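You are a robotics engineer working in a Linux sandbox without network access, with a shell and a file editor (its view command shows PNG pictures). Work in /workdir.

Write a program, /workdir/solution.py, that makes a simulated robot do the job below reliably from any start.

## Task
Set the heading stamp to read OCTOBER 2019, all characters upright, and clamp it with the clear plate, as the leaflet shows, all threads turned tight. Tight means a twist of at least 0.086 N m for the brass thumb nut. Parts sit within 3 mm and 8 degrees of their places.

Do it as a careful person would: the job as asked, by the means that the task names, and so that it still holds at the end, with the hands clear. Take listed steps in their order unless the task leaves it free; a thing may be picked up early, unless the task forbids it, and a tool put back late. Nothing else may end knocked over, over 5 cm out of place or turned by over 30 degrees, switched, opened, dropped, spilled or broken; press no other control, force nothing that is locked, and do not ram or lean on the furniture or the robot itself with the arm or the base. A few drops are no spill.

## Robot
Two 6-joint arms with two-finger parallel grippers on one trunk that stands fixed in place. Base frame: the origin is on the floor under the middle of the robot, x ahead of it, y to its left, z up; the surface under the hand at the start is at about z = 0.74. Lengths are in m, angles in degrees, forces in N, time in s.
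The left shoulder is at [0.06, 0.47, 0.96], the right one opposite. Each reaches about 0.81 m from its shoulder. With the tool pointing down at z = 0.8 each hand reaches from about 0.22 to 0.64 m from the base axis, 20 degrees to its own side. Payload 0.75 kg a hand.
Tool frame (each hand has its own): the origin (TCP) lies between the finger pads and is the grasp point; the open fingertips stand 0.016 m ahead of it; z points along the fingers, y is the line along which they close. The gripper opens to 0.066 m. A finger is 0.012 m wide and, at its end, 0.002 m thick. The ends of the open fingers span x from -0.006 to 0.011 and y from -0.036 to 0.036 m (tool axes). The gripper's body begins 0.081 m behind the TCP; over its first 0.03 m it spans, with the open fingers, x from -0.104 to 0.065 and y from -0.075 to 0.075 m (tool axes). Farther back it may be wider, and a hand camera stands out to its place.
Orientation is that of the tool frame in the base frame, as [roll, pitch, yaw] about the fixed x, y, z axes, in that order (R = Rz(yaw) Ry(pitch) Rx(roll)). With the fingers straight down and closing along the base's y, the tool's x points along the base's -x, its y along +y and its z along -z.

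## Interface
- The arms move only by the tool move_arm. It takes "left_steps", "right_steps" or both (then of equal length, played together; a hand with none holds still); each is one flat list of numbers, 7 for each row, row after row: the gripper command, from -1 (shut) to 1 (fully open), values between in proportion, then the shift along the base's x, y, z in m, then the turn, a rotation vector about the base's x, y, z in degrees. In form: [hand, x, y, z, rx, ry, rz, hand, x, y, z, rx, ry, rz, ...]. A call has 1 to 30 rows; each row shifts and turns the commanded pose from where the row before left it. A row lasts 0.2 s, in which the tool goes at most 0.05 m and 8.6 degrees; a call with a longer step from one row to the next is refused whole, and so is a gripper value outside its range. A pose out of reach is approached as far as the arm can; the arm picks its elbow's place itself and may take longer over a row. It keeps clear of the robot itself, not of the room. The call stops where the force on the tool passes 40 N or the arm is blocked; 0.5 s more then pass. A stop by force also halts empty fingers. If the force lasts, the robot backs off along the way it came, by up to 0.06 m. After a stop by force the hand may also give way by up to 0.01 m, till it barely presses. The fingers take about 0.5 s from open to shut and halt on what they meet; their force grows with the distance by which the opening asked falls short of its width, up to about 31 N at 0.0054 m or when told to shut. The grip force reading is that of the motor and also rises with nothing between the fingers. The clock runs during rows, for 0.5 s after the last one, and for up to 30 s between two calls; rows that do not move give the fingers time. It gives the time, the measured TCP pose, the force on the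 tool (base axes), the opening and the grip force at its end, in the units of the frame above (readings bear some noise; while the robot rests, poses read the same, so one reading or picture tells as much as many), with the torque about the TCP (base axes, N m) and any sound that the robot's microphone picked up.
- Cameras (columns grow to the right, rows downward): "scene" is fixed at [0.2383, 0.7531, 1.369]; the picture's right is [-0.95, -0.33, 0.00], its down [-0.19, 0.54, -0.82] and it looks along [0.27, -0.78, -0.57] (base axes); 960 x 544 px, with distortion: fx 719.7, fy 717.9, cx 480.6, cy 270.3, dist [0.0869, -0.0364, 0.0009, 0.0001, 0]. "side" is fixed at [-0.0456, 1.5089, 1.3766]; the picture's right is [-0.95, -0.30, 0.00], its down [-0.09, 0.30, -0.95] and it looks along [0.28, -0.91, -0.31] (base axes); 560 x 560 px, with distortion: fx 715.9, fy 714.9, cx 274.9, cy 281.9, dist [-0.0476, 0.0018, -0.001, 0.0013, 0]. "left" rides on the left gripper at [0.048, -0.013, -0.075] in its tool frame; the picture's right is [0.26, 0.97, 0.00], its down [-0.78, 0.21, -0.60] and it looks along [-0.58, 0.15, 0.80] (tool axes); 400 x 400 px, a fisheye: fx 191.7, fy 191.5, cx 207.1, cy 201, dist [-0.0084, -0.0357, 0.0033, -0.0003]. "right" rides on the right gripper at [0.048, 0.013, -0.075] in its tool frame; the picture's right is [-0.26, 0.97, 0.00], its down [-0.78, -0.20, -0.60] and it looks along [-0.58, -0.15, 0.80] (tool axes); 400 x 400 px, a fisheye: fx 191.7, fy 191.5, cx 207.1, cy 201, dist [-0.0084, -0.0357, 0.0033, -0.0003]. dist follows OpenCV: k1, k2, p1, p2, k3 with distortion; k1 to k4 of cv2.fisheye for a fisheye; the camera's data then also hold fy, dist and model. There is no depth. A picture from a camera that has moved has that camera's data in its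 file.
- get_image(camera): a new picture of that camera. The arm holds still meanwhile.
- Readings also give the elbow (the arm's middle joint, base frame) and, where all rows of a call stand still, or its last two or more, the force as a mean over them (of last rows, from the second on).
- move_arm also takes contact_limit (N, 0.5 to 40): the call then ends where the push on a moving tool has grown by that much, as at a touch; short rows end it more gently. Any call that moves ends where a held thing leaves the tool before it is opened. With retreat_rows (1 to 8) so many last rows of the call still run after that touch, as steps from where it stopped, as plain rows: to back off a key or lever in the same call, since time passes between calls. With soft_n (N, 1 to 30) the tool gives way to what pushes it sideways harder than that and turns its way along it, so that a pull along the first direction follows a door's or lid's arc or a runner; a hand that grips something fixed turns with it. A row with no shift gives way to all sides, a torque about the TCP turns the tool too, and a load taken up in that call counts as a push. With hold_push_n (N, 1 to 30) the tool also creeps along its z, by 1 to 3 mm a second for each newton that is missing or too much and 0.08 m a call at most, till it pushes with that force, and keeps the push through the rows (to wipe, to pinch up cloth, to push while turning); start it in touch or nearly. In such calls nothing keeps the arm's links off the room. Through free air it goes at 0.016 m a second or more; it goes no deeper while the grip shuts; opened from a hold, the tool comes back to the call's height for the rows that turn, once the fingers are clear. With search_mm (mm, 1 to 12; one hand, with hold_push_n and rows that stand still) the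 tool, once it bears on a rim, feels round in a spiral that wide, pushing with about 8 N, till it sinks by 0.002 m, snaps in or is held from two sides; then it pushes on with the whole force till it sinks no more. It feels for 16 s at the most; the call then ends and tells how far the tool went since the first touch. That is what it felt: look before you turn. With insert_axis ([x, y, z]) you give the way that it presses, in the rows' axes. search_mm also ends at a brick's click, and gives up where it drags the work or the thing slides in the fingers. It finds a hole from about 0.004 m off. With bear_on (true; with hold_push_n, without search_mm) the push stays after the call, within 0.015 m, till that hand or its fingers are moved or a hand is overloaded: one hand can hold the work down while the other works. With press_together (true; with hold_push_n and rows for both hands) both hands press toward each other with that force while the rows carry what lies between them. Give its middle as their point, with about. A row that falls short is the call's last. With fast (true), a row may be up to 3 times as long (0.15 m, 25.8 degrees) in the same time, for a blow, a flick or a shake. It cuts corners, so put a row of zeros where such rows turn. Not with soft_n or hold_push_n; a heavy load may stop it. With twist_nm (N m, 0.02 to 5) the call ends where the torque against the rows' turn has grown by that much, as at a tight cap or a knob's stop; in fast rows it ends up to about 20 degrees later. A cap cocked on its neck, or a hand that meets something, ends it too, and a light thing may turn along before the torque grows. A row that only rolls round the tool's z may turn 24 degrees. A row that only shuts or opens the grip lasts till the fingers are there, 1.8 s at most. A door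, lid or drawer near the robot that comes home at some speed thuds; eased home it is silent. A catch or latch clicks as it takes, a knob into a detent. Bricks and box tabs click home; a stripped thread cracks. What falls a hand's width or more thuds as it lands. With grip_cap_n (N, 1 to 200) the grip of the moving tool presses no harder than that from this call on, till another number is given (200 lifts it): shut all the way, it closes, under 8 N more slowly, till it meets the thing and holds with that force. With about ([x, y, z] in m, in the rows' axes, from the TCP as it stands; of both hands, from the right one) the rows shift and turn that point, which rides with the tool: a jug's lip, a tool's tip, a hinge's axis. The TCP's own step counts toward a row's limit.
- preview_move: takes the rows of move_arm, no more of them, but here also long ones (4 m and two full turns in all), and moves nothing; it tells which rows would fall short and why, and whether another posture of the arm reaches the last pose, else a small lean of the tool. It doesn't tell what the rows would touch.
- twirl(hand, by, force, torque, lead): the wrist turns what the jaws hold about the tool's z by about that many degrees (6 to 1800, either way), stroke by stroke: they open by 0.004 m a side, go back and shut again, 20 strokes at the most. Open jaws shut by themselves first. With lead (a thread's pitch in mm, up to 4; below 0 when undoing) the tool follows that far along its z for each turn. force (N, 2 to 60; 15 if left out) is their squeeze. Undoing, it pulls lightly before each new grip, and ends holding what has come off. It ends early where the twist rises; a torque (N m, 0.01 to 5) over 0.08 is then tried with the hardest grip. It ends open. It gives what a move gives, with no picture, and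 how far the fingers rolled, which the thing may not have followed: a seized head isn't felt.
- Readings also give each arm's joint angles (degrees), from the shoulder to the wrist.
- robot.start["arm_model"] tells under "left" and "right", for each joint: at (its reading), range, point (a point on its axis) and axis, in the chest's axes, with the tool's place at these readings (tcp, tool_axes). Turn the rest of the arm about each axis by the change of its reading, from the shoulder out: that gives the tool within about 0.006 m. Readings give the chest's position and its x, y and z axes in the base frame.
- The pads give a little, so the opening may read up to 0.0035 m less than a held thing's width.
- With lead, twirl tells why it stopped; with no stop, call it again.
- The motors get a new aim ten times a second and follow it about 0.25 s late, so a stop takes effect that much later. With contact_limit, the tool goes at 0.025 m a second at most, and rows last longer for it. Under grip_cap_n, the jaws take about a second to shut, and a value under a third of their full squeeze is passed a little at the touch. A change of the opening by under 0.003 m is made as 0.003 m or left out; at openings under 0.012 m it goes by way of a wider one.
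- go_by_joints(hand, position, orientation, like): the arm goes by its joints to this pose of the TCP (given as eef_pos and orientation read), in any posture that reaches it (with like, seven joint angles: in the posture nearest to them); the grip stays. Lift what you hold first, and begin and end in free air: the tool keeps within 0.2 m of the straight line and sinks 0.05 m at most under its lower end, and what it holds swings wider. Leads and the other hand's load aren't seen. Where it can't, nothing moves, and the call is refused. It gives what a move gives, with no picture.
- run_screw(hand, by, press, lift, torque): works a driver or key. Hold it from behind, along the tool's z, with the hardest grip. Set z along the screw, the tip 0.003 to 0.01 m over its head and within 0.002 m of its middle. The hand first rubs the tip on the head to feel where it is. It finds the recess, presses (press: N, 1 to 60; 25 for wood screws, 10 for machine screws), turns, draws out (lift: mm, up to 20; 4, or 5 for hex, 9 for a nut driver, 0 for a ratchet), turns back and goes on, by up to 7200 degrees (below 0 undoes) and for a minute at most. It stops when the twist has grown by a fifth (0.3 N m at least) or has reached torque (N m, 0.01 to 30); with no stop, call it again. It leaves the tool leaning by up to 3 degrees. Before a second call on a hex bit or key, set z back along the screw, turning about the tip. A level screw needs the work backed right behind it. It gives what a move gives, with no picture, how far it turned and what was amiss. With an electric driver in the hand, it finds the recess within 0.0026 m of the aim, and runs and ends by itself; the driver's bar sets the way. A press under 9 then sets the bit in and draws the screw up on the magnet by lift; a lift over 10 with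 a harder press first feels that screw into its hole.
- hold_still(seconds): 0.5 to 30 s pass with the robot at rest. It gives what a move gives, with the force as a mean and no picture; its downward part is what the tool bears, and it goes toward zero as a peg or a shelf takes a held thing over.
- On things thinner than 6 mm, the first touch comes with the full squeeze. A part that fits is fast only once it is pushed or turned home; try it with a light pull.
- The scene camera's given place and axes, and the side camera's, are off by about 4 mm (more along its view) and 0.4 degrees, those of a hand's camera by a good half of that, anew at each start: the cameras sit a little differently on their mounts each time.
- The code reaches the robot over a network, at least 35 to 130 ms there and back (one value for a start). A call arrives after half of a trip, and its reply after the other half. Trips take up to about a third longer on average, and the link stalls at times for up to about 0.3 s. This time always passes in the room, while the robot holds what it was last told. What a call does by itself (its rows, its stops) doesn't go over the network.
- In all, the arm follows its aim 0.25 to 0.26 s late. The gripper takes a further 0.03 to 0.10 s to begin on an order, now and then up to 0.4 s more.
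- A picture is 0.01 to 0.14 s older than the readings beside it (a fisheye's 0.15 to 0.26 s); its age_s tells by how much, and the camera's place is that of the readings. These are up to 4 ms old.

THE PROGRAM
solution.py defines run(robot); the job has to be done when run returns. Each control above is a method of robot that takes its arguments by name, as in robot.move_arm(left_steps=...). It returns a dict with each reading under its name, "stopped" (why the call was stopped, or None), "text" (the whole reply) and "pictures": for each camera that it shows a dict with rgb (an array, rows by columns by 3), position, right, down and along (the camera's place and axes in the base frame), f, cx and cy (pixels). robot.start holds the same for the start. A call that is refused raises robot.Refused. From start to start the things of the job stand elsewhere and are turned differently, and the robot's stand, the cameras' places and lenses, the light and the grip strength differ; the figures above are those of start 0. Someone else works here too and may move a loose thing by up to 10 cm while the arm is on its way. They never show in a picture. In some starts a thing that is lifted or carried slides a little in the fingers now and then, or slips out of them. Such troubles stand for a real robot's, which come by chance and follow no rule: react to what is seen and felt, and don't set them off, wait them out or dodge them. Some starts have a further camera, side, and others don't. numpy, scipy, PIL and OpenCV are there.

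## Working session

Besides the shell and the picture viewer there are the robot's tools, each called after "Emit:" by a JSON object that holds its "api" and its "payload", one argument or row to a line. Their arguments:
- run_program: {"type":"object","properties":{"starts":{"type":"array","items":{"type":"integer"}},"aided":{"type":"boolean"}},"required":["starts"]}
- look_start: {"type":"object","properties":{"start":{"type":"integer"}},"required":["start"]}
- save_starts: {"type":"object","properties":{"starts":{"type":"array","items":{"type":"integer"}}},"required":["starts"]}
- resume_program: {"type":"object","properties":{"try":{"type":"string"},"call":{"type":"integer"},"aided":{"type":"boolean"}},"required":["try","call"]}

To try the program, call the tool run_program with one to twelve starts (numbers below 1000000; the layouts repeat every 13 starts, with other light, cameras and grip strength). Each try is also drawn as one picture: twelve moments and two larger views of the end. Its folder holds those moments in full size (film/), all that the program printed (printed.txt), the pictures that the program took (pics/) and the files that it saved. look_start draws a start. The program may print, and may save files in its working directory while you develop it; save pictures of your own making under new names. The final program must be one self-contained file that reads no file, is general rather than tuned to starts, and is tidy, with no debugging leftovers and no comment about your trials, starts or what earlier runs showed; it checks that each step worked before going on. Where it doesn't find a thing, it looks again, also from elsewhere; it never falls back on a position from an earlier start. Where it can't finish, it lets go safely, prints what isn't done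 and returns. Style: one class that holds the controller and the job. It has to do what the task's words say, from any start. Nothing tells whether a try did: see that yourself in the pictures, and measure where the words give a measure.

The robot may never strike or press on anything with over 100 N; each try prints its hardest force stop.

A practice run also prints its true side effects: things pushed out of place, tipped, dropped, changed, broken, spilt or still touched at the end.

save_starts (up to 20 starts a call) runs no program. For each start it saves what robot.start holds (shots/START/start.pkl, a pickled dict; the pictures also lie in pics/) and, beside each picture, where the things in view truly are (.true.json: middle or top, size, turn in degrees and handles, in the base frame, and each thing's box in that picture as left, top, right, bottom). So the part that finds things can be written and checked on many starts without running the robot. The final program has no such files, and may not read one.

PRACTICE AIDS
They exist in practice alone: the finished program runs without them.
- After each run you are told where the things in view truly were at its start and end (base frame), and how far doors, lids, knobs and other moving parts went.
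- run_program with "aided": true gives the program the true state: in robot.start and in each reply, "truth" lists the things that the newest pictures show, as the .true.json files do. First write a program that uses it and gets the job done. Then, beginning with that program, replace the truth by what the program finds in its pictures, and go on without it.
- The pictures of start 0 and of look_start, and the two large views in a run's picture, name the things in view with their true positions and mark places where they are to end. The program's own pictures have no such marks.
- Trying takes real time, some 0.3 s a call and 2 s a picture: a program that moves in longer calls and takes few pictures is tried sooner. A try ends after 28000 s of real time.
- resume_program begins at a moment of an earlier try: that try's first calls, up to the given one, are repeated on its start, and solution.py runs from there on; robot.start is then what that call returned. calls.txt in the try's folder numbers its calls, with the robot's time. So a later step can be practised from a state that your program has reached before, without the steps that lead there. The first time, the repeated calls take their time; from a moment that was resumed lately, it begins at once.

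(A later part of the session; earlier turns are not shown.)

```bash
cd /workdir && cat src/n_world.py src/z_dev.py
```

```text
    # ------------------------------------------------------------ looking

    def look_pose(self, arm, target, distance, turns):
        """A tool pose from which the hand camera looks down on the target, clear of the fingers."""
        options, points = [], self.load_points(arm)
        for lean, turn in itertools.product(deg(np.arange(0, 56, 5)), turns):
            axes = pointing(bearing(target - arm.shoulder), lean) @ about(2, turn)
            sight = axes @ unit(np.array([-0.18, 0, 1]))
            tool = pose(target - sight * distance - axes @ CAMERA_AT, axes)
            if self.reaches(arm, tool):
                options.append((np.arccos(-sight[2]) + 0.1 * abs(turn), tool))
        for _, tool in sorted(options, key=lambda option: option[0]):
            if self.clearance([tool], points) > 0.012:
                return tool
        return None

    def nearest_arm(self, point):
        return min(self.arms, key=lambda arm: norm(arm.shoulder[:2] - point[:2]))

    def shoot(self, arm):
        view = make_view(self.robot.get_image(camera=arm.name)["pictures"][arm.name])
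        if arm.fingers:
            hide_hand(view, mount_of(arm), arm.width)
        if arm.held:
            hide(view, apply(inverse(arm.grip @ mount_of(arm)), corners_of(arm.held.boxes[0] + [[-0.0025], [0.0025]])), 1)
        return SimpleNamespace(arm=arm, q=arm.q, view=view)

    def shoot_from(self, arm, tool):
        arm.opening = FULL_OPENING if arm.held is None else 0.0
        self.travel(arm, tool, rest=3)
        return self.shoot(arm)

    def shoot_at(self, arm, point, distance, turns):
        for farther in (0, 0.03, 0.06):
            tool = self.look_pose(arm, point, distance + farther, turns)
            if tool is not None:
                return self.shoot_from(arm, tool)
        return None

    @staticmethod
    def camera(shot):
        return tool_at(shot.arm, shot.q) @ mount_of(shot.arm)

    def sweep(self):
        """Takes pictures of the whole table, each time from other places."""
        offset, self.sweeps = (0, 0.05, -0.05)[self.sweeps % 3], self.sweeps + 1
        for arm, ys in zip(self.arms, ((0.33, 0.18, 0.03), (-0.47, -0.32, -0.17, -0.02))):
            for row, y in enumerate(ys):
                for k, x in enumerate((0.3, 0.42, 0.54, 0.65)[::1 - 2 * (row % 2)]):
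                    target = np.array([x - offset / 2, y + offset, TABLE + 0.03])
                    tool = self.look_pose(arm, target, 0.19, [0.45 * ((row + k) % 3 - 1)])
                    if tool is not None:
                        yield self.shoot_from(arm, tool)

    def fit_fingers(self, shots):
        """Finds where each camera sits on its hand from the open fingers, which stay put in all its pictures."""
        for arm in self.arms:
            own = [shot for shot in shots if shot.arm is arm]
            view = SimpleNamespace(**vars(own[0].view))
            view.rgb = np.float32(np.percentile([shot.view.rgb for shot in own], 70, axis=0))
            told = inverse(view.pose) @ forward(arm.shoulder, own[0].q)
            arm.fingers = fit_outline(view, told, finger_marks(), dark_edge, [0.004] * 6, (9, 5, 3, 2))
            for shot in own:
                hide_hand(shot.view, mount_of(arm), FULL_OPENING)

    def survey(self):
        """Finds all things and, from the labels, how the arms differ from their readings."""
        shots = list(self.sweep())
        self.fit_fingers(shots)
        labels = [(shot, readings) for shot in shots for readings in find_labels(shot.view, self.camera(shot))]
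        labels.sort(key=lambda label: norm(label[1][0].pose[:3, 3]))
        for shot, readings in labels:
            self.note_label(shot, readings, 0.04)
        self.recalibrate(0.003)
        self.things = find_furniture([(shot.view, self.camera(shot)) for shot in shots])
        for shot, readings in labels:
            self.note_label(shot, readings)
        self.recalibrate()
        self.frame_by_edges(shots, anywhere=True)
        for shot in shots:
            self.note_loose(shot)

    def recalibrate(self, level_spread=0.0003):
        pegs = [peg for peg in self.things if peg.sightings and self.pocket_of(peg) is None]
        tracks = self.old_tracks + [(peg.pose[2, 3], peg.sightings) for peg in pegs]
        if tracks:
            places = calibrate(self.arms, [[(shot, readings[0].pose) for shot, readings in track] for _, track in tracks],
                               np.array([level for level, _ in tracks]), level_spread)
            for peg, place in zip(pegs, places[len(self.old_tracks):]):
                peg.pose[:2, 3] = place[:2, 3]

    def forget(self, thing):
        """Takes a thing out of the picture of the table; what was seen of it still serves the calibration."""
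        if len(thing.sightings) > 1 and self.pocket_of(thing) is None:
            self.old_tracks.append((thing.pose[2, 3], thing.sightings))
        thing.sightings = []
        self.things = [other for other in self.things if other is not thing]

    def note_label(self, shot, readings, same_glyph_within=0.012):
        camera, label = self.camera(shot), readings[0]
        seen = camera @ label.pose
        racked = any(distance_to(rack, [*seen[:2, 3], TABLE + 0.01]) < 0 for rack in self.things if rack.kind == "rack")
        framed = self.frame is not None and distance_to(self.frame, [*seen[:2, 3], TABLE + 0.01]) < 0
        level = TABLE + PEG_HEIGHT + RACK_FLOOR * racked + LEDGE * framed
        place = standing(on_level(camera, label.pose[:3, 3], level), yaw_of(seen), level)
        near = [(gap, peg) for peg in self.things if peg.glyph and (gap := norm(peg.pose[:2, 3] - place[:2, 3]))
                < (same_glyph_within if peg.glyph == label.glyph else 0.012)]
        gap, peg = min(near, key=lambda item: item[0]) if near else (0, None)
        distance = norm(label.pose[:3, 3])
        if peg is None:
            peg = make_thing("peg", place, votes={})
        elif distance < 0.16 and same_glyph_within < 0.02 and (
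                gap > 0.004 or abs(wrap(yaw_of(place) - yaw_of(peg.pose), np.pi / 2)) > deg(8)):
            self.forget(peg)
            peg = make_thing("peg", place, votes={})
        if peg not in self.things:
            self.things.append(peg)
        peg.sightings = peg.sightings + [(shot, readings)]
        self.vote(peg, camera, readings, place if distance < max(0.16, peg.distance) else peg.pose)
        peg.distance, peg.shot = min(distance, peg.distance), shot

    @staticmethod
    def vote(peg, camera, readings, place):
        """Adds a picture's say on a peg's glyph and on which way is up; votes count quarter turns from its pose."""
        def quarters(yaw):
            return round((yaw - yaw_of(peg.pose)) / (np.pi / 2)) % 4

        weight = (0.15 / norm(readings[0].pose[:3, 3])) ** 5
        for key, score in {(reading.glyph, quarters(yaw_of(camera @ reading.pose))): reading.score
                           for reading in readings[::-1]}.items():
            peg.votes[key] = peg.votes.get(key, 0) + weight * max(0, score - readings[0].score + 0.1)
        peg.glyph, turn = max(peg.votes, key=peg.votes.get)
        peg.votes = {(glyph, (quarter - turn) % 4): vote for (glyph, quarter), vote in peg.votes.items()}
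        peg.pose = place @ pose([0, 0, 0], about(2, (turn - quarters(yaw_of(place))) * np.pi / 2))

    def note_loose(self, shot):
        camera = self.camera(shot)
        known = [thing for thing in self.things if thing.glyph or thing.kind in ("rack", "leaflet", "frame")]
        for found in find_loose(shot.view, camera, known):
            found.distance, found.shot = norm(found.pose[:3, 3] - camera[:3, 3]) + 0.1 * (not found.sure), shot
            same = [thing for thing in self.things if thing.kind == found.kind and not thing.glyph
                    and norm(middle_of(thing) - middle_of(found)) < (0.05 if found.kind == "plate" else 0.014)]
            if not same:
                self.things.append(found)
            elif found.distance < max(0.18, same[0].distance):
                vars(same[0]).update(vars(found))
            else:
                same[0].shot = shot

    def note(self, shot):
        """Brings what is known of the table up to date with a picture."""
        labels = find_labels(shot.view, self.camera(shot))
        self.frame_by_labels(shot, labels)
        for readings in labels:
            self.note_label(shot, readings)
        self.note_loose(shot)
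        return shot

    def look(self, arm):
        return self.note(self.shoot(arm))

    def look_at(self, arm, point, distance=0.14, turns=ANY_SIDE):
        shot = self.shoot_at(arm, point, distance, turns)
        return shot and self.note(shot)

    def confirm(self, thing):
        """Takes a close look at a thing, if need be from several sides; forgets it if it is not there."""
        point = middle_of(thing) if is_lying(thing) else thing.pose[:3, 3]
        for turns in (ANY_SIDE, (1.6, 2.6), (-1.6, -2.6)):
            shot = self.look_at(self.nearest_arm(point), point, turns=turns)
            if thing not in self.things:
                return False
            if shot and thing.shot is shot and thing.sure:
                return True
        self.forget(thing)
        self.lost_at = point
        return False

    # ------------------------------------------------------------ the frame

    def pocket_pose(self, k):
        return self.frame.pose @ pose(POCKETS[k] + (PEG_HEIGHT + LEDGE) * UP)

    def pocket_of(self, thing):
        if self.frame is None or not thing.glyph:
            return None
        gaps = norm((apply(self.frame.pose, POCKETS) - thing.pose[:3, 3])[:, :2])
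        return int(np.argmin(gaps)) if gaps.min() < 0.007 else None

    def is_set(self, peg):
        k = self.pocket_of(peg)
        return k is not None and peg.glyph == WORDS[k] and abs(wrap(yaw_of(peg.pose) - yaw_of(self.frame.pose))) < deg(10)

    def riders(self):
        """The things that move along with the frame."""
        return [thing for thing in self.things if thing is not self.frame and thing.kind in ("peg", "plate", "nut")
                and np.all(np.abs(apply(inverse(self.frame.pose), thing.pose[:3, 3])[:2]) < [0.098, 0.033])]

    def put_frame(self, place):
        if self.frame is None:
            self.frame = make_thing("frame", place)
            self.things.append(self.frame)
        print("   frame", np.round((inverse(self.frame.pose) @ place)[:2, 3] * 1e3, 1), round(np.degrees(wrap(yaw_of(place) - yaw_of(self.frame.pose))), 2))  #DBG
        for thing in self.riders():
            thing.pose = place @ inverse(self.frame.pose) @ thing.pose
        self.frame.pose = place

    def frame_by_labels(self, shot, labels):
        """Corrects the frame's pose from the pegs set in it; tells whether enough of them show."""
        camera, filled = self.camera(shot), [self.pocket_of(peg) for peg in self.things if self.is_set(peg)]
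        pairs = [(POCKETS[k], on_level(camera, label.pose[:3, 3], TABLE + LEDGE + PEG_HEIGHT), yaw_of(camera @ label.pose))
                 for label, *_ in labels for k in filled if WORDS[k] == label.glyph]
        agreeing = [[(pocket, seen) for pocket, seen, _ in pairs
                     if norm(about(2, yaw) @ (pocket - start) - (seen - at)) < 0.005] for start, at, yaw in pairs]
        if max(map(len, agreeing), default=0) < 3:
            return False
        pockets, seen = np.array(max(agreeing, key=len)).transpose(1, 0, 2)
        spokes = [(points - points.mean(0))[:, :2] @ [1, 1j] for points in (pockets @ self.frame.pose[:3, :3].T, seen)]
        turn = np.vdot(*spokes)
        yaw = yaw_of(self.frame.pose) + np.angle(turn + 0.004 * (abs(np.angle(turn)) < deg(1.2)))
        self.put_frame(standing(seen.mean(0) - about(2, yaw) @ pockets.mean(0), yaw))
        return True

    def frame_by_edges(self, shots, anywhere=False):
        """Takes the frame's pose from the best fit of its edges; it takes a better fit to believe that it has moved."""
        fits = []
        for shot in shots:
            camera = self.camera(shot)
            guesses = ([self.frame.pose] if self.frame else []) + (frame_guesses(shot.view, camera) if anywhere else [])
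            if guesses:
                fit = best_frame_fit(without(shot.view, camera, [peg for peg in self.things if peg.glyph]), camera, guesses)
                stayed = self.frame and norm(apply(fit.pose, POCKETS) - apply(self.frame.pose, POCKETS)).max() < 0.006
                if (fit.hits > 40 and fit.score > 0.45) if stayed else (fit.hits > 130 and fit.score > 0.64):
                    fits.append(fit)
        if fits:
            self.put_frame(max(fits, key=merit).pose)
        return bool(fits)

    def check_frame(self, shot, anywhere=False):
        """Corrects the frame's pose from a picture; tells whether it shows there."""
        by_labels = self.frame_by_labels(shot, find_labels(shot.view, self.camera(shot)))
        if by_labels and self.mounted:
            return True
        return self.frame_by_edges([shot], anywhere and not by_labels) or by_labels

    def view_frame(self, arm):
        """Looks at the whole frame from above, if need be all over the table; gives the picture."""
        for distance, turns in ((0.17, (0, 0.9, -0.9)), (0.24, (1.6, -1.6)), (0.3, (0, 0.9, -0.9))):
            shot = self.shoot_at(arm, raised(self.frame.pose, 0.03)[:3, 3], distance, turns)
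            if shot and self.check_frame(shot, anywhere=True):
                return shot
        return self.look_for_frame()

    def look_for_frame(self):
        for shot in self.sweep():
            if self.check_frame(shot, anywhere=True):
                return shot
        raise Setback("the frame can't be found")

    def hover_over_frame(self, arm, goal):
        """Hovers at goal(), which goes with the frame, and makes sure of the frame from there; gives the picture."""
        for _ in range(4):
            tool = goal()
            if not self.reaches(arm, tool, -0.003):
                raise Setback("the frame has moved out of reach")
            self.hover(arm, tool, raised)
            shot = self.shoot(arm)
            if not self.check_frame(shot):
                self.view_frame(arm)
                if norm(goal() - tool).max() < 0.02:
                    self.hover(arm, goal(), raised)
                    return self.shoot(arm)
            elif norm(goal()[:3, 3] - tool[:3, 3]) < 0.005:
                return shot
        raise Setback("the frame doesn't stay put")


import pickle, traceback, builtins, base64, zlib, io
builtins.Thing = Thing; Thing.__module__ = 'builtins'
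SNAP = None
class _P(pickle.Pickler):
    def persistent_id(self, o): return 1 if isinstance(o, np.ndarray) and o.size > 100000 else None
class _U(pickle.Unpickler):
    def persistent_load(self, i): return None
class _Counted:
    def __init__(s, r): s.r = r; s.n = 0; s.start = r.start; s.Refused = r.Refused
    def __getattr__(s, name):
        def g(*a, **k):
            s.n += 1; s.last = getattr(s.r, name)(*a, **k)
            odd = [l for l in s.last['text'].split('\n') if name != 'get_image' and l and not l.startswith(('left_', 'right_', 'chest', 'time_s', 'truth', 'left joints allow', 'right joints allow')) and 'sank and bears' not in l]
            if odd: print('   text', name, odd)
            if name == 'go_by_joints': print('   sync')
            return s.last
        return g
def run(robot):
    robot = _Counted(robot); log = []; snaps = {}
    if SNAP:
        s = StampSetter.__new__(StampSetter); robot.n, state = _U(io.BytesIO(zlib.decompress(base64.b64decode(SNAP)))).load()
        s.proofread = True; s.tries = collections.Counter(); vars(s).update(state); s.robot = robot
        for t in s.mounted: t.stops = getattr(t, 'stops', 0); t.seated = getattr(t, 'seated', False)
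    else:
        s = StampSetter(robot)
    shoot = s.shoot
    globals()['print'] = lambda *a: builtins.print('[%d]' % robot.n, *a, file=open('log.txt', 'a'))
    def logged(arm):
        shot = shoot(arm)
        log.append(dict(call=robot.n, hand=arm.name, q=arm.q, view=SimpleNamespace(**{**vars(shot.view), 'rgb': np.uint8(shot.view.rgb)}), truth=robot.last.get('truth'), width=arm.width, grip=arm.grip,
                        held=arm.held and arm.held.kind, glyph=arm.held and arm.held.glyph, tool=s.tool(arm), mount=arm.fingers and mount_of(arm),
                        things=[(t.kind, t.glyph, t.pose.copy(), t.boxes) for t in s.things]))
        return shot
    s.shoot = logged
    def snap():
        f = io.BytesIO(); _P(f).dump((robot.n, {k: v for k, v in vars(s).items() if k != 'robot' and not callable(v)} | {'reply': {k: v for k, v in s.reply.items() if k != 'pictures'}}))
        snaps[robot.n] = base64.b64encode(zlib.compress(f.getvalue())).decode()
    for name in ('slide_frame', 'set_peg', 'set_plate', 'start_nut', 'run_down', 'tighten'):
        def wrapf(f):
            def g(*a):
                snap(); return f(*a)
            return g
        if hasattr(s, name): setattr(s, name, wrapf(getattr(s, name)))
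    try:
        globals().get('experiment', StampSetter.run)(s)
    except Exception:
        print(traceback.format_exc())
    snap()
    pickle.dump(log, open('log.pkl', 'wb')); pickle.dump(snaps, open('snaps.pkl', 'wb'))
```

```bash
cd /workdir && cat src/c_find.py
```

```text
# ---------------------------------------------------------------- finding things

PEG_HALF, PEG_HEIGHT, RUBBER = 0.008, 0.033, 0.003
NUT_RADIUS, NUT_HEIGHT = 0.009, 0.014
KNOB_RADIUS, KNOB_HEIGHT, SHEET = 0.008, 0.026, 0.006
STUD_X, STUD_HEIGHT, LEDGE, RACK_HEIGHT, RACK_FLOOR = 0.085, 0.05, 0.002, 0.018, 0.008
RACK_SIZES = np.array([(0.088, 0.063), (0.064, 0.043)])  # half their lengths and widths
BODIES = {  # boxes in each thing's own axes: at the middle of its top, for the frame of its foot
    "peg": [((-PEG_HALF, -PEG_HALF, -PEG_HEIGHT), (PEG_HALF, PEG_HALF, 0))],
    "nut": [((-NUT_RADIUS, -NUT_RADIUS, -NUT_HEIGHT), (NUT_RADIUS, NUT_RADIUS, 0))],
    "plate": [((-KNOB_RADIUS, -KNOB_RADIUS, -KNOB_HEIGHT), (KNOB_RADIUS, KNOB_RADIUS, 0)),
              ((-0.095, -0.028, -KNOB_HEIGHT), (0.095, 0.028, SHEET - KNOB_HEIGHT))],
    "frame": [((-0.098, -0.033, 0), (0.098, 0.033, FRAME_HEIGHT))]
    + [((x - 0.003, -0.003, 0), (x + 0.003, 0.003, STUD_HEIGHT)) for x in (-STUD_X, STUD_X)],
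}


class Thing(SimpleNamespace):
    __eq__, __hash__ = object.__eq__, object.__hash__


def make_thing(kind, place, boxes=None, **more):
    return Thing(kind=kind, pose=place, boxes=np.array(boxes or BODIES[kind], float),
                 **{"glyph": None, "sure": True, "sightings": [], "distance": 1.0, "shot": None, **more})


def corners_of(box):
    return np.array(list(itertools.product(*np.transpose(box))))


def distance_to(thing, points):
    """How far points are from a thing; below zero inside it."""
    local = apply(inverse(thing.pose), points)[..., None, :]
    gaps = np.maximum(thing.boxes[:, 0] - local, local - thing.boxes[:, 1])
    return (norm(np.maximum(gaps, 0)) + np.minimum(gaps.max(-1), 0)).min(-1)


def middle_of(thing):
    return apply(thing.pose, thing.boxes[0].mean(0))


def is_lying(thing):
    return bool(thing.pose[2, 2] < 0.5)


def from_above(view, camera, z, step=0.001, distance=0.27):
    """The picture laid onto the level z: its points, colours, and where it shows them well."""
    points = flat_grid(0.22, 0.22, step) + [camera[0, 3], camera[1, 3], z]
    local = apply(inverse(camera), points)
    pixels = project(view, local)
    shown = (sample(view.clear, pixels, cv2.INTER_NEAREST) > 0) & (local[..., 2] > 0)
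    shown &= norm(local) < min(distance, (camera[2, 3] - z) / 0.6)
    return points, sample(view.rgb, pixels), shown


def stands_out(values, shown, inner, outer):
    """By how much a spot of the inner size exceeds its surround, sizes in cells."""
    weights = shown.astype(np.float32)
    sums = [[cv2.boxFilter(np.float32(layer), -1, (size, size), normalize=False) for size in (inner, inner + 4, outer)]
            for layer in (values * weights, weights)]
    (spot, near, far), (spot_area, near_area, far_area) = sums
    return (spot / inner ** 2 - (far - near) / (far_area - near_area + 1)) * (spot_area > 0.95 * inner ** 2)


def find_labels(view, camera):
    """Readings of all labels on standing pegs, with poses in the camera's axes."""
    points, rgb, shown = from_above(view, camera, TABLE + PEG_HEIGHT + 0.003)
    paper = cv2.morphologyEx(np.log(rgb[..., 2] + 6), cv2.MORPH_CLOSE, np.ones((5, 5)))
    found = []
    for cell in peaks(stands_out(paper, shown, 11, 27), 0.15, 15)[:30]:
        readings = read_label(view, inverse(camera) @ pose(points[cell]))
        if readings and readings[0].score > 0.75 and readings[0].whole > 0.75:
            place = readings[0].pose[:3, 3]
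            if abs(apply(camera, place)[2] - points[cell][2]) < 0.02 and all(
                    norm(other[0].pose[:3, 3] - place) > 0.01 for other in found):
                found.append(readings)
    return found


def blob_rectangles(mask, points, least_area):
    """The pose and half sizes of the smallest rectangle round each large patch, its long side along x."""
    patches, count = ndimage.label(mask)
    cell, found = abs(points[0, 1, 0] - points[0, 0, 0]), []
    for patch in range(1, count + 1):
        inside = points[patches == patch]
        if len(inside) * cell ** 2 > least_area:
            middle, sizes, angle = cv2.minAreaRect(np.float32(inside[:, :2]))
            found.append((standing(middle, deg(angle + 90 * (sizes[0] < sizes[1]))), np.sort(sizes)[::-1] / 2))
    return found


def tidied(mask, fill, trim):
    mask = cv2.morphologyEx(np.uint8(mask), cv2.MORPH_CLOSE, np.ones((fill, fill)))
    return cv2.morphologyEx(mask, cv2.MORPH_OPEN, cv2.getStructuringElement(cv2.MORPH_ELLIPSE, (trim, trim))) > 0


def best_rectangle(shares, points, half):
    """The mean and the pose of the rectangle of this half size that covers most of a map."""
    grid, found = flat_grid(0.12, 0.12, abs(points[0, 1, 0] - points[0, 0, 0])), []
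    for yaw in deg(np.arange(0, 180, 2)):
        inside = np.float32(np.all(np.abs(grid @ about(2, yaw))[..., :2] < half, -1))
        means = cv2.filter2D(np.float32(shares), -1, inside / inside.sum(), borderType=cv2.BORDER_CONSTANT)
        _, best, _, (column, row) = cv2.minMaxLoc(means)
        found.append((best, standing(points[row, column], yaw)))
    return max(found, key=lambda item: item[0])


def find_furniture(sights):
    """The racks (dark wood) and the leaflet (paler than the table), from many views and their cameras."""
    points = flat_grid(0.35, 0.6, 0.003) + [0.55, -0.05, TABLE]
    votes = np.zeros((2, 2) + points.shape[:2])
    for (view, camera), (k, height) in itertools.product(sights, enumerate((RACK_HEIGHT, 0))):
        local = apply(inverse(camera), points + UP * height)
        pixels = project(view, local)
        rgb, shown = sample(view.rgb, pixels), sample(view.clear, pixels, cv2.INTER_NEAREST) * (norm(local) < 0.4)
        looks = np.dstack([tints(rgb), np.log(rgb[..., 1] + 6)])
        red, blue, light = np.moveaxis(looks - np.median(looks[(shown > 0) & (points[..., 0] < 0.66)], 0), -1, 0)
        weight = shown * ((camera[2, 3] - TABLE) / norm(local)) ** 4 * (1 if height else rgb[..., 1] < 250)
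        like = (red > 0) & (red + 0.9 * blue - 0.07 * light > 0.145) if height else (blue > 0.2) & ~is_teal(rgb)
        votes[k] += [weight * like, weight]
    dark, pale = votes[:, 0] / (votes[:, 1] + 0.01)
    things = []
    for half in RACK_SIZES:
        share, place = best_rectangle(dark, points, half)
        if share > 0.5:
            things.append(make_thing("rack", place, [((*(-half - 0.002), 0), (*(half + 0.002), RACK_HEIGHT))]))
            dark[distance_to(things[-1], points) < 0.005] = 0
    patches, count = ndimage.label(tidied(pale > 0.5, 3, 13))
    sheet = patches == 1 + np.argmax([np.sum(patches == patch + 1) for patch in range(count)] or [0])
    rows = np.nonzero(sheet.any(1))[0]
    if len(rows) > 40:
        x, y = points[rows, sheet[rows].argmax(1), :2].T
        slope = np.median((x[20:] - x[:-20]) / (y[20:] - y[:-20]))
        edge = standing([np.percentile(x - slope * (y - y.mean()), 25), y.mean()], -np.arctan(slope))
        half = max(0.24, 0.45 - np.ptp(y) / 2)
        things.append(make_thing("leaflet", edge @ pose([0, 0, 0], about(1, deg(25))), [((0, -half, 0), (0.2, half, 0.31))]))
    return things


def fit_on_table(view, camera, place, marks, strength, spread, reaches):
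    """Fits a thing that rests as place says but for a shift and a turn along the table; poses in the base frame."""
    along = np.abs(place[2, :3]) < 0.5
    spreads = np.r_[np.where(along, spread[0], 0.0003), np.where(along, 0.002, spread[1])]
    fit = fit_outline(view, inverse(camera) @ place, marks, strength, spreads, reaches)
    found = camera @ fit.pose
    fit.pose = pose([*found[:2, 3], place[2, 3]], about(2, yaw_of(found @ inverse(place))) @ place[:3, :3])
    return fit


def fit_frame(view, camera, place):
    return fit_on_table(view, camera, place, FRAME_MARKS, teal_edge, (0.01, 0.1), (5, 3, 2, 1.5))


def merit(fit):
    return fit.hits * fit.score


def best_frame_fit(view, camera, guesses):
    """The frame's best fit near the guesses or, since its pockets repeat, near a pose that looks alike."""
    best = max((fit_frame(view, camera, guess) for guess in guesses), key=merit)
    for _ in range(2):
        rival = max((fit_frame(view, camera, best.pose @ other) for other in LOOK_ALIKES), key=merit)
        if merit(rival) < 1.25 * merit(best):
            break
        best = rival
    return best


def frame_guesses(view, camera):
    """Poses of the frame that suit the teal patches, which may show only a part of it."""
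    points, rgb, shown = from_above(view, camera, TABLE + FRAME_HEIGHT, 0.002, 0.33)
    return [place @ pose([end * (half[0] - 0.099), 0, 0], about(2, turn))
            for place, half in blob_rectangles(tidied(is_teal(rgb) & shown, 5, 1), points, 0.004)
            if 0.06 < half[0] < 0.112 and 0.027 < half[1] < 0.045 for turn in (0, np.pi) for end in (-1, 0, 1)]


def cylinder(radius, height):
    ring = np.array([radius * about(2, angle)[:, 0] for angle in deg(np.arange(0, 360, 15))])
    return [np.vstack([ring, ring - UP * height]), ring]


SHAPES = {  # convex parts of even colour
    "nut": cylinder(0.0088, 0.0133),
    "plate": cylinder(0.0078, 0.0183),
    "peg": [corners_of(box) for box in (
        ((-PEG_HALF, -PEG_HALF, RUBBER - PEG_HEIGHT), (PEG_HALF, PEG_HALF, 0)),
        ((-PEG_HALF, -PEG_HALF, RUBBER - PEG_HEIGHT), (-PEG_HALF, PEG_HALF, 0)),
        ((-0.007, -0.007, -PEG_HEIGHT), (0.007, 0.007, RUBBER - PEG_HEIGHT)),
        ((-0.0075, -0.0075, 0), (0.0075, 0.0075, 0)))],
}
PLATE_RIM = rectangle(0, 0, 0.095, 0.028, SHEET - KNOB_HEIGHT, 0.008)


def paint_shape(kind, place, eye, middle, half, step):
    """One layer for each part of a thing, as the eye sees it on a level grid round a middle."""
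    parts = SHAPES[kind]
    canvas = np.zeros((4 * round(half / step) + 1,) * 2, np.uint8)
    for k in sorted(range(len(parts)), key=lambda k: -norm(apply(place, parts[k].mean(0)) - eye) * (k != 1)):
        flat = on_level(pose(eye), apply(place, parts[k]) - eye, middle[2]) - middle
        cells = np.round((flat[:, :2] * [1, -1] + half) / step * 32)
        cv2.fillConvexPoly(canvas, cv2.convexHull(np.int32(cells)), k + 1, shift=4)
    return [blur(canvas == k + 1, 0.007 * norm(middle - eye) / step)[::2, ::2] for k in range(len(parts))]


def match_shape(view, camera, kind, places, reach, step):
    """Shifts a thing along the table till its parts explain most of the picture's fine detail."""
    middle, eye = apply(places[0], SHAPES[kind][0].mean(0)), camera[:3, 3]
    half, coarse = 0.028 if kind == "peg" else 0.02, 0.004 / step
    pixels = project(view, apply(inverse(camera), flat_grid(half + reach, half + reach, step) + middle))
    shown = np.float32(sample(view.clear, pixels, cv2.INTER_NEAREST))[..., None]
    rgb = sample(view.rgb, pixels)
    looks = np.dstack([tints(rgb), np.log(rgb[..., 1] + 6)]) * [1.5, 1, 0.6] * shown
    detail = np.float32((looks - blur(looks, coarse) / (blur(shown, coarse)[..., None] + 1e-6)) * shown)
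    best = SimpleNamespace(gain=-1.0)
    for place in places:
        layers = np.array([layer - blur(layer, coarse) for layer in paint_shape(kind, place, eye, middle, half, step)])
        sums = np.array([[cv2.matchTemplate(channel, layer, cv2.TM_CCORR) for channel in cv2.split(detail)]
                         for layer in layers])
        overlap = np.einsum("ixy,jxy->ij", layers, layers) + 1e-6 / step ** 2 * np.eye(len(layers))
        colours = np.einsum("ij,jcxy->icxy", np.linalg.inv(overlap), sums)
        gains = (colours * sums).sum((0, 1))
        fine = cv2.resize(gains, None, fx=3, fy=3, interpolation=cv2.INTER_CUBIC)
        _, gain, _, cell = cv2.minMaxLoc(fine)
        if gain > best.gain:
            column, row = np.array(cell) // 3
            near = blur(np.abs(layers).sum(0) > 0.1, 1) > 0.1
            window = detail[row:row + len(near), column:column + len(near)]
            best = SimpleNamespace(
                gain=gain, score=gain / (np.sum(window[near] ** 2) + 1e-6),
                colours=colours[:, :, row, column] / [1.5, 1, 0.6],
                pose=shifted(place, [*((np.array(cell) - (len(fine) - 1) / 2) * step / 3 * [1, -1]), 0]),
                shown=shown[row:row + len(near), column:column + len(near)][near].mean())
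    return best


def upright(kind, xy, yaw):
    return standing(xy, yaw, TABLE - BODIES[kind][0][0][2])


def lying(middle, heading):
    """The pose of a peg on its side whose label faces the heading."""
    return standing(middle, heading, TABLE + PEG_HALF) @ pose([0, 0, 0], about(1, np.pi / 2)) @ pose([0, 0, 0.015])


def fit_lying(view, camera, xy):
    fit = match_shape(view, camera, "peg", [lying(xy, heading) for heading in deg(np.arange(0, 360, 10))], 0.014, 0.001)
    middle, headings = apply(fit.pose, [0, 0, -0.015]), bearing(fit.pose[:3, 2]) + deg(np.arange(-8, 9, 2))
    return match_shape(view, camera, "peg", [lying(middle, heading) for heading in headings], 0.002, 0.0005)


def fit_round(view, camera, kind, place):
    return match_shape(view, camera, kind, [match_shape(view, camera, kind, [place], 0.008, 0.001).pose], 0.002, 0.0005)


def fit_plate(view, camera, knob):
    """Turns the plate about its knob till its bluish sheet fits; gives the step of tint at its rim and the pose."""
    def step_at(yaw, gap):
        place = inverse(camera) @ knob @ pose([0, 0, 0], about(2, yaw))
        pixels = [project(view, apply(place, PLATE_RIM[:, :3] + side * gap * PLATE_RIM[:, 3:6])) for side in (-1, 1)]
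        inside, outside = (tints(sample(view.rgb, at)) for at in pixels)
        shown = np.all([sample(view.clear, at, cv2.INTER_NEAREST) for at in pixels], 0)
        return np.clip((inside - outside) @ [-0.7, 1], -0.15, 0.15)[shown].sum() / (shown.sum() + 20)

    yaw = max(deg(np.arange(0, 180, 2)), key=lambda yaw: step_at(yaw, 0.003))
    near = yaw + deg(np.arange(-3, 3.1, 0.25))
    steps = np.array([step_at(yaw, 0.0015) + step_at(yaw, 0.0025) for yaw in near]) / 2
    return steps.max(), knob @ pose([0, 0, 0], about(2, np.average(near, weights=np.exp((steps - steps.max()) / 0.004))))


def without(view, camera, things):
    """The view with these things marked as not clear."""
    view = SimpleNamespace(**{**vars(view), "clear": view.clear.copy()})
    for thing in things:
        for box in thing.boxes:
            corners = apply(inverse(camera) @ thing.pose, corners_of(box + [[-0.0025], [0.0025]]))
            if thing.kind != "leaflet" and norm(corners).min() < 0.35:
                hide(view, corners, 1)
    return view


def find_loose(view, camera, known):
    """Nuts, the plate and pegs on their sides, away from the known things."""
    view = without(view, camera, known)
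    points, rgb, shown = from_above(view, camera, TABLE + 0.012)
    shown &= points[..., 0] > NEAR_EDGE - 0.02
    for thing in known:
        if thing.kind == "leaflet":
            shown &= apply(inverse(thing.pose), points)[..., 0] < -0.004
    brass, wood = stands_out(tints(rgb) @ [-0.5, -1], shown, 13, 35), stands_out(tints(rgb) @ [1, 0.15], shown, 13, 41)
    found = []
    for cell in peaks(brass, 0.22, 21)[:3]:
        fit = fit_round(view, camera, "nut", upright("nut", points[cell], 0))
        if fit.score > 0.55 and fit.shown > 0.8:
            found.append(make_thing("nut", fit.pose))
    for cell in peaks(wood, 0.045, 31)[:5]:
        if brass[cell] > 0.3 or any(distance_to(thing, points[cell]) < 0.01 for thing in found if thing.kind != "plate"):
            continue
        knob = fit_round(view, camera, "plate", upright("plate", points[cell], 0))
        peg = fit_lying(view, camera, points[cell])
        if knob.gain > 0.55 * peg.gain:
            step, place = fit_plate(view, camera, knob.pose)
            if knob.score > 0.35 and knob.shown > 0.8 and step > 0.025:
                found.append(make_thing("plate", place))
        elif peg.score > 0.48 and peg.shown > 0.8:
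            found.append(make_thing("peg", peg.pose, sure=peg.colours[2, 0] > 0.24))
    return found
```

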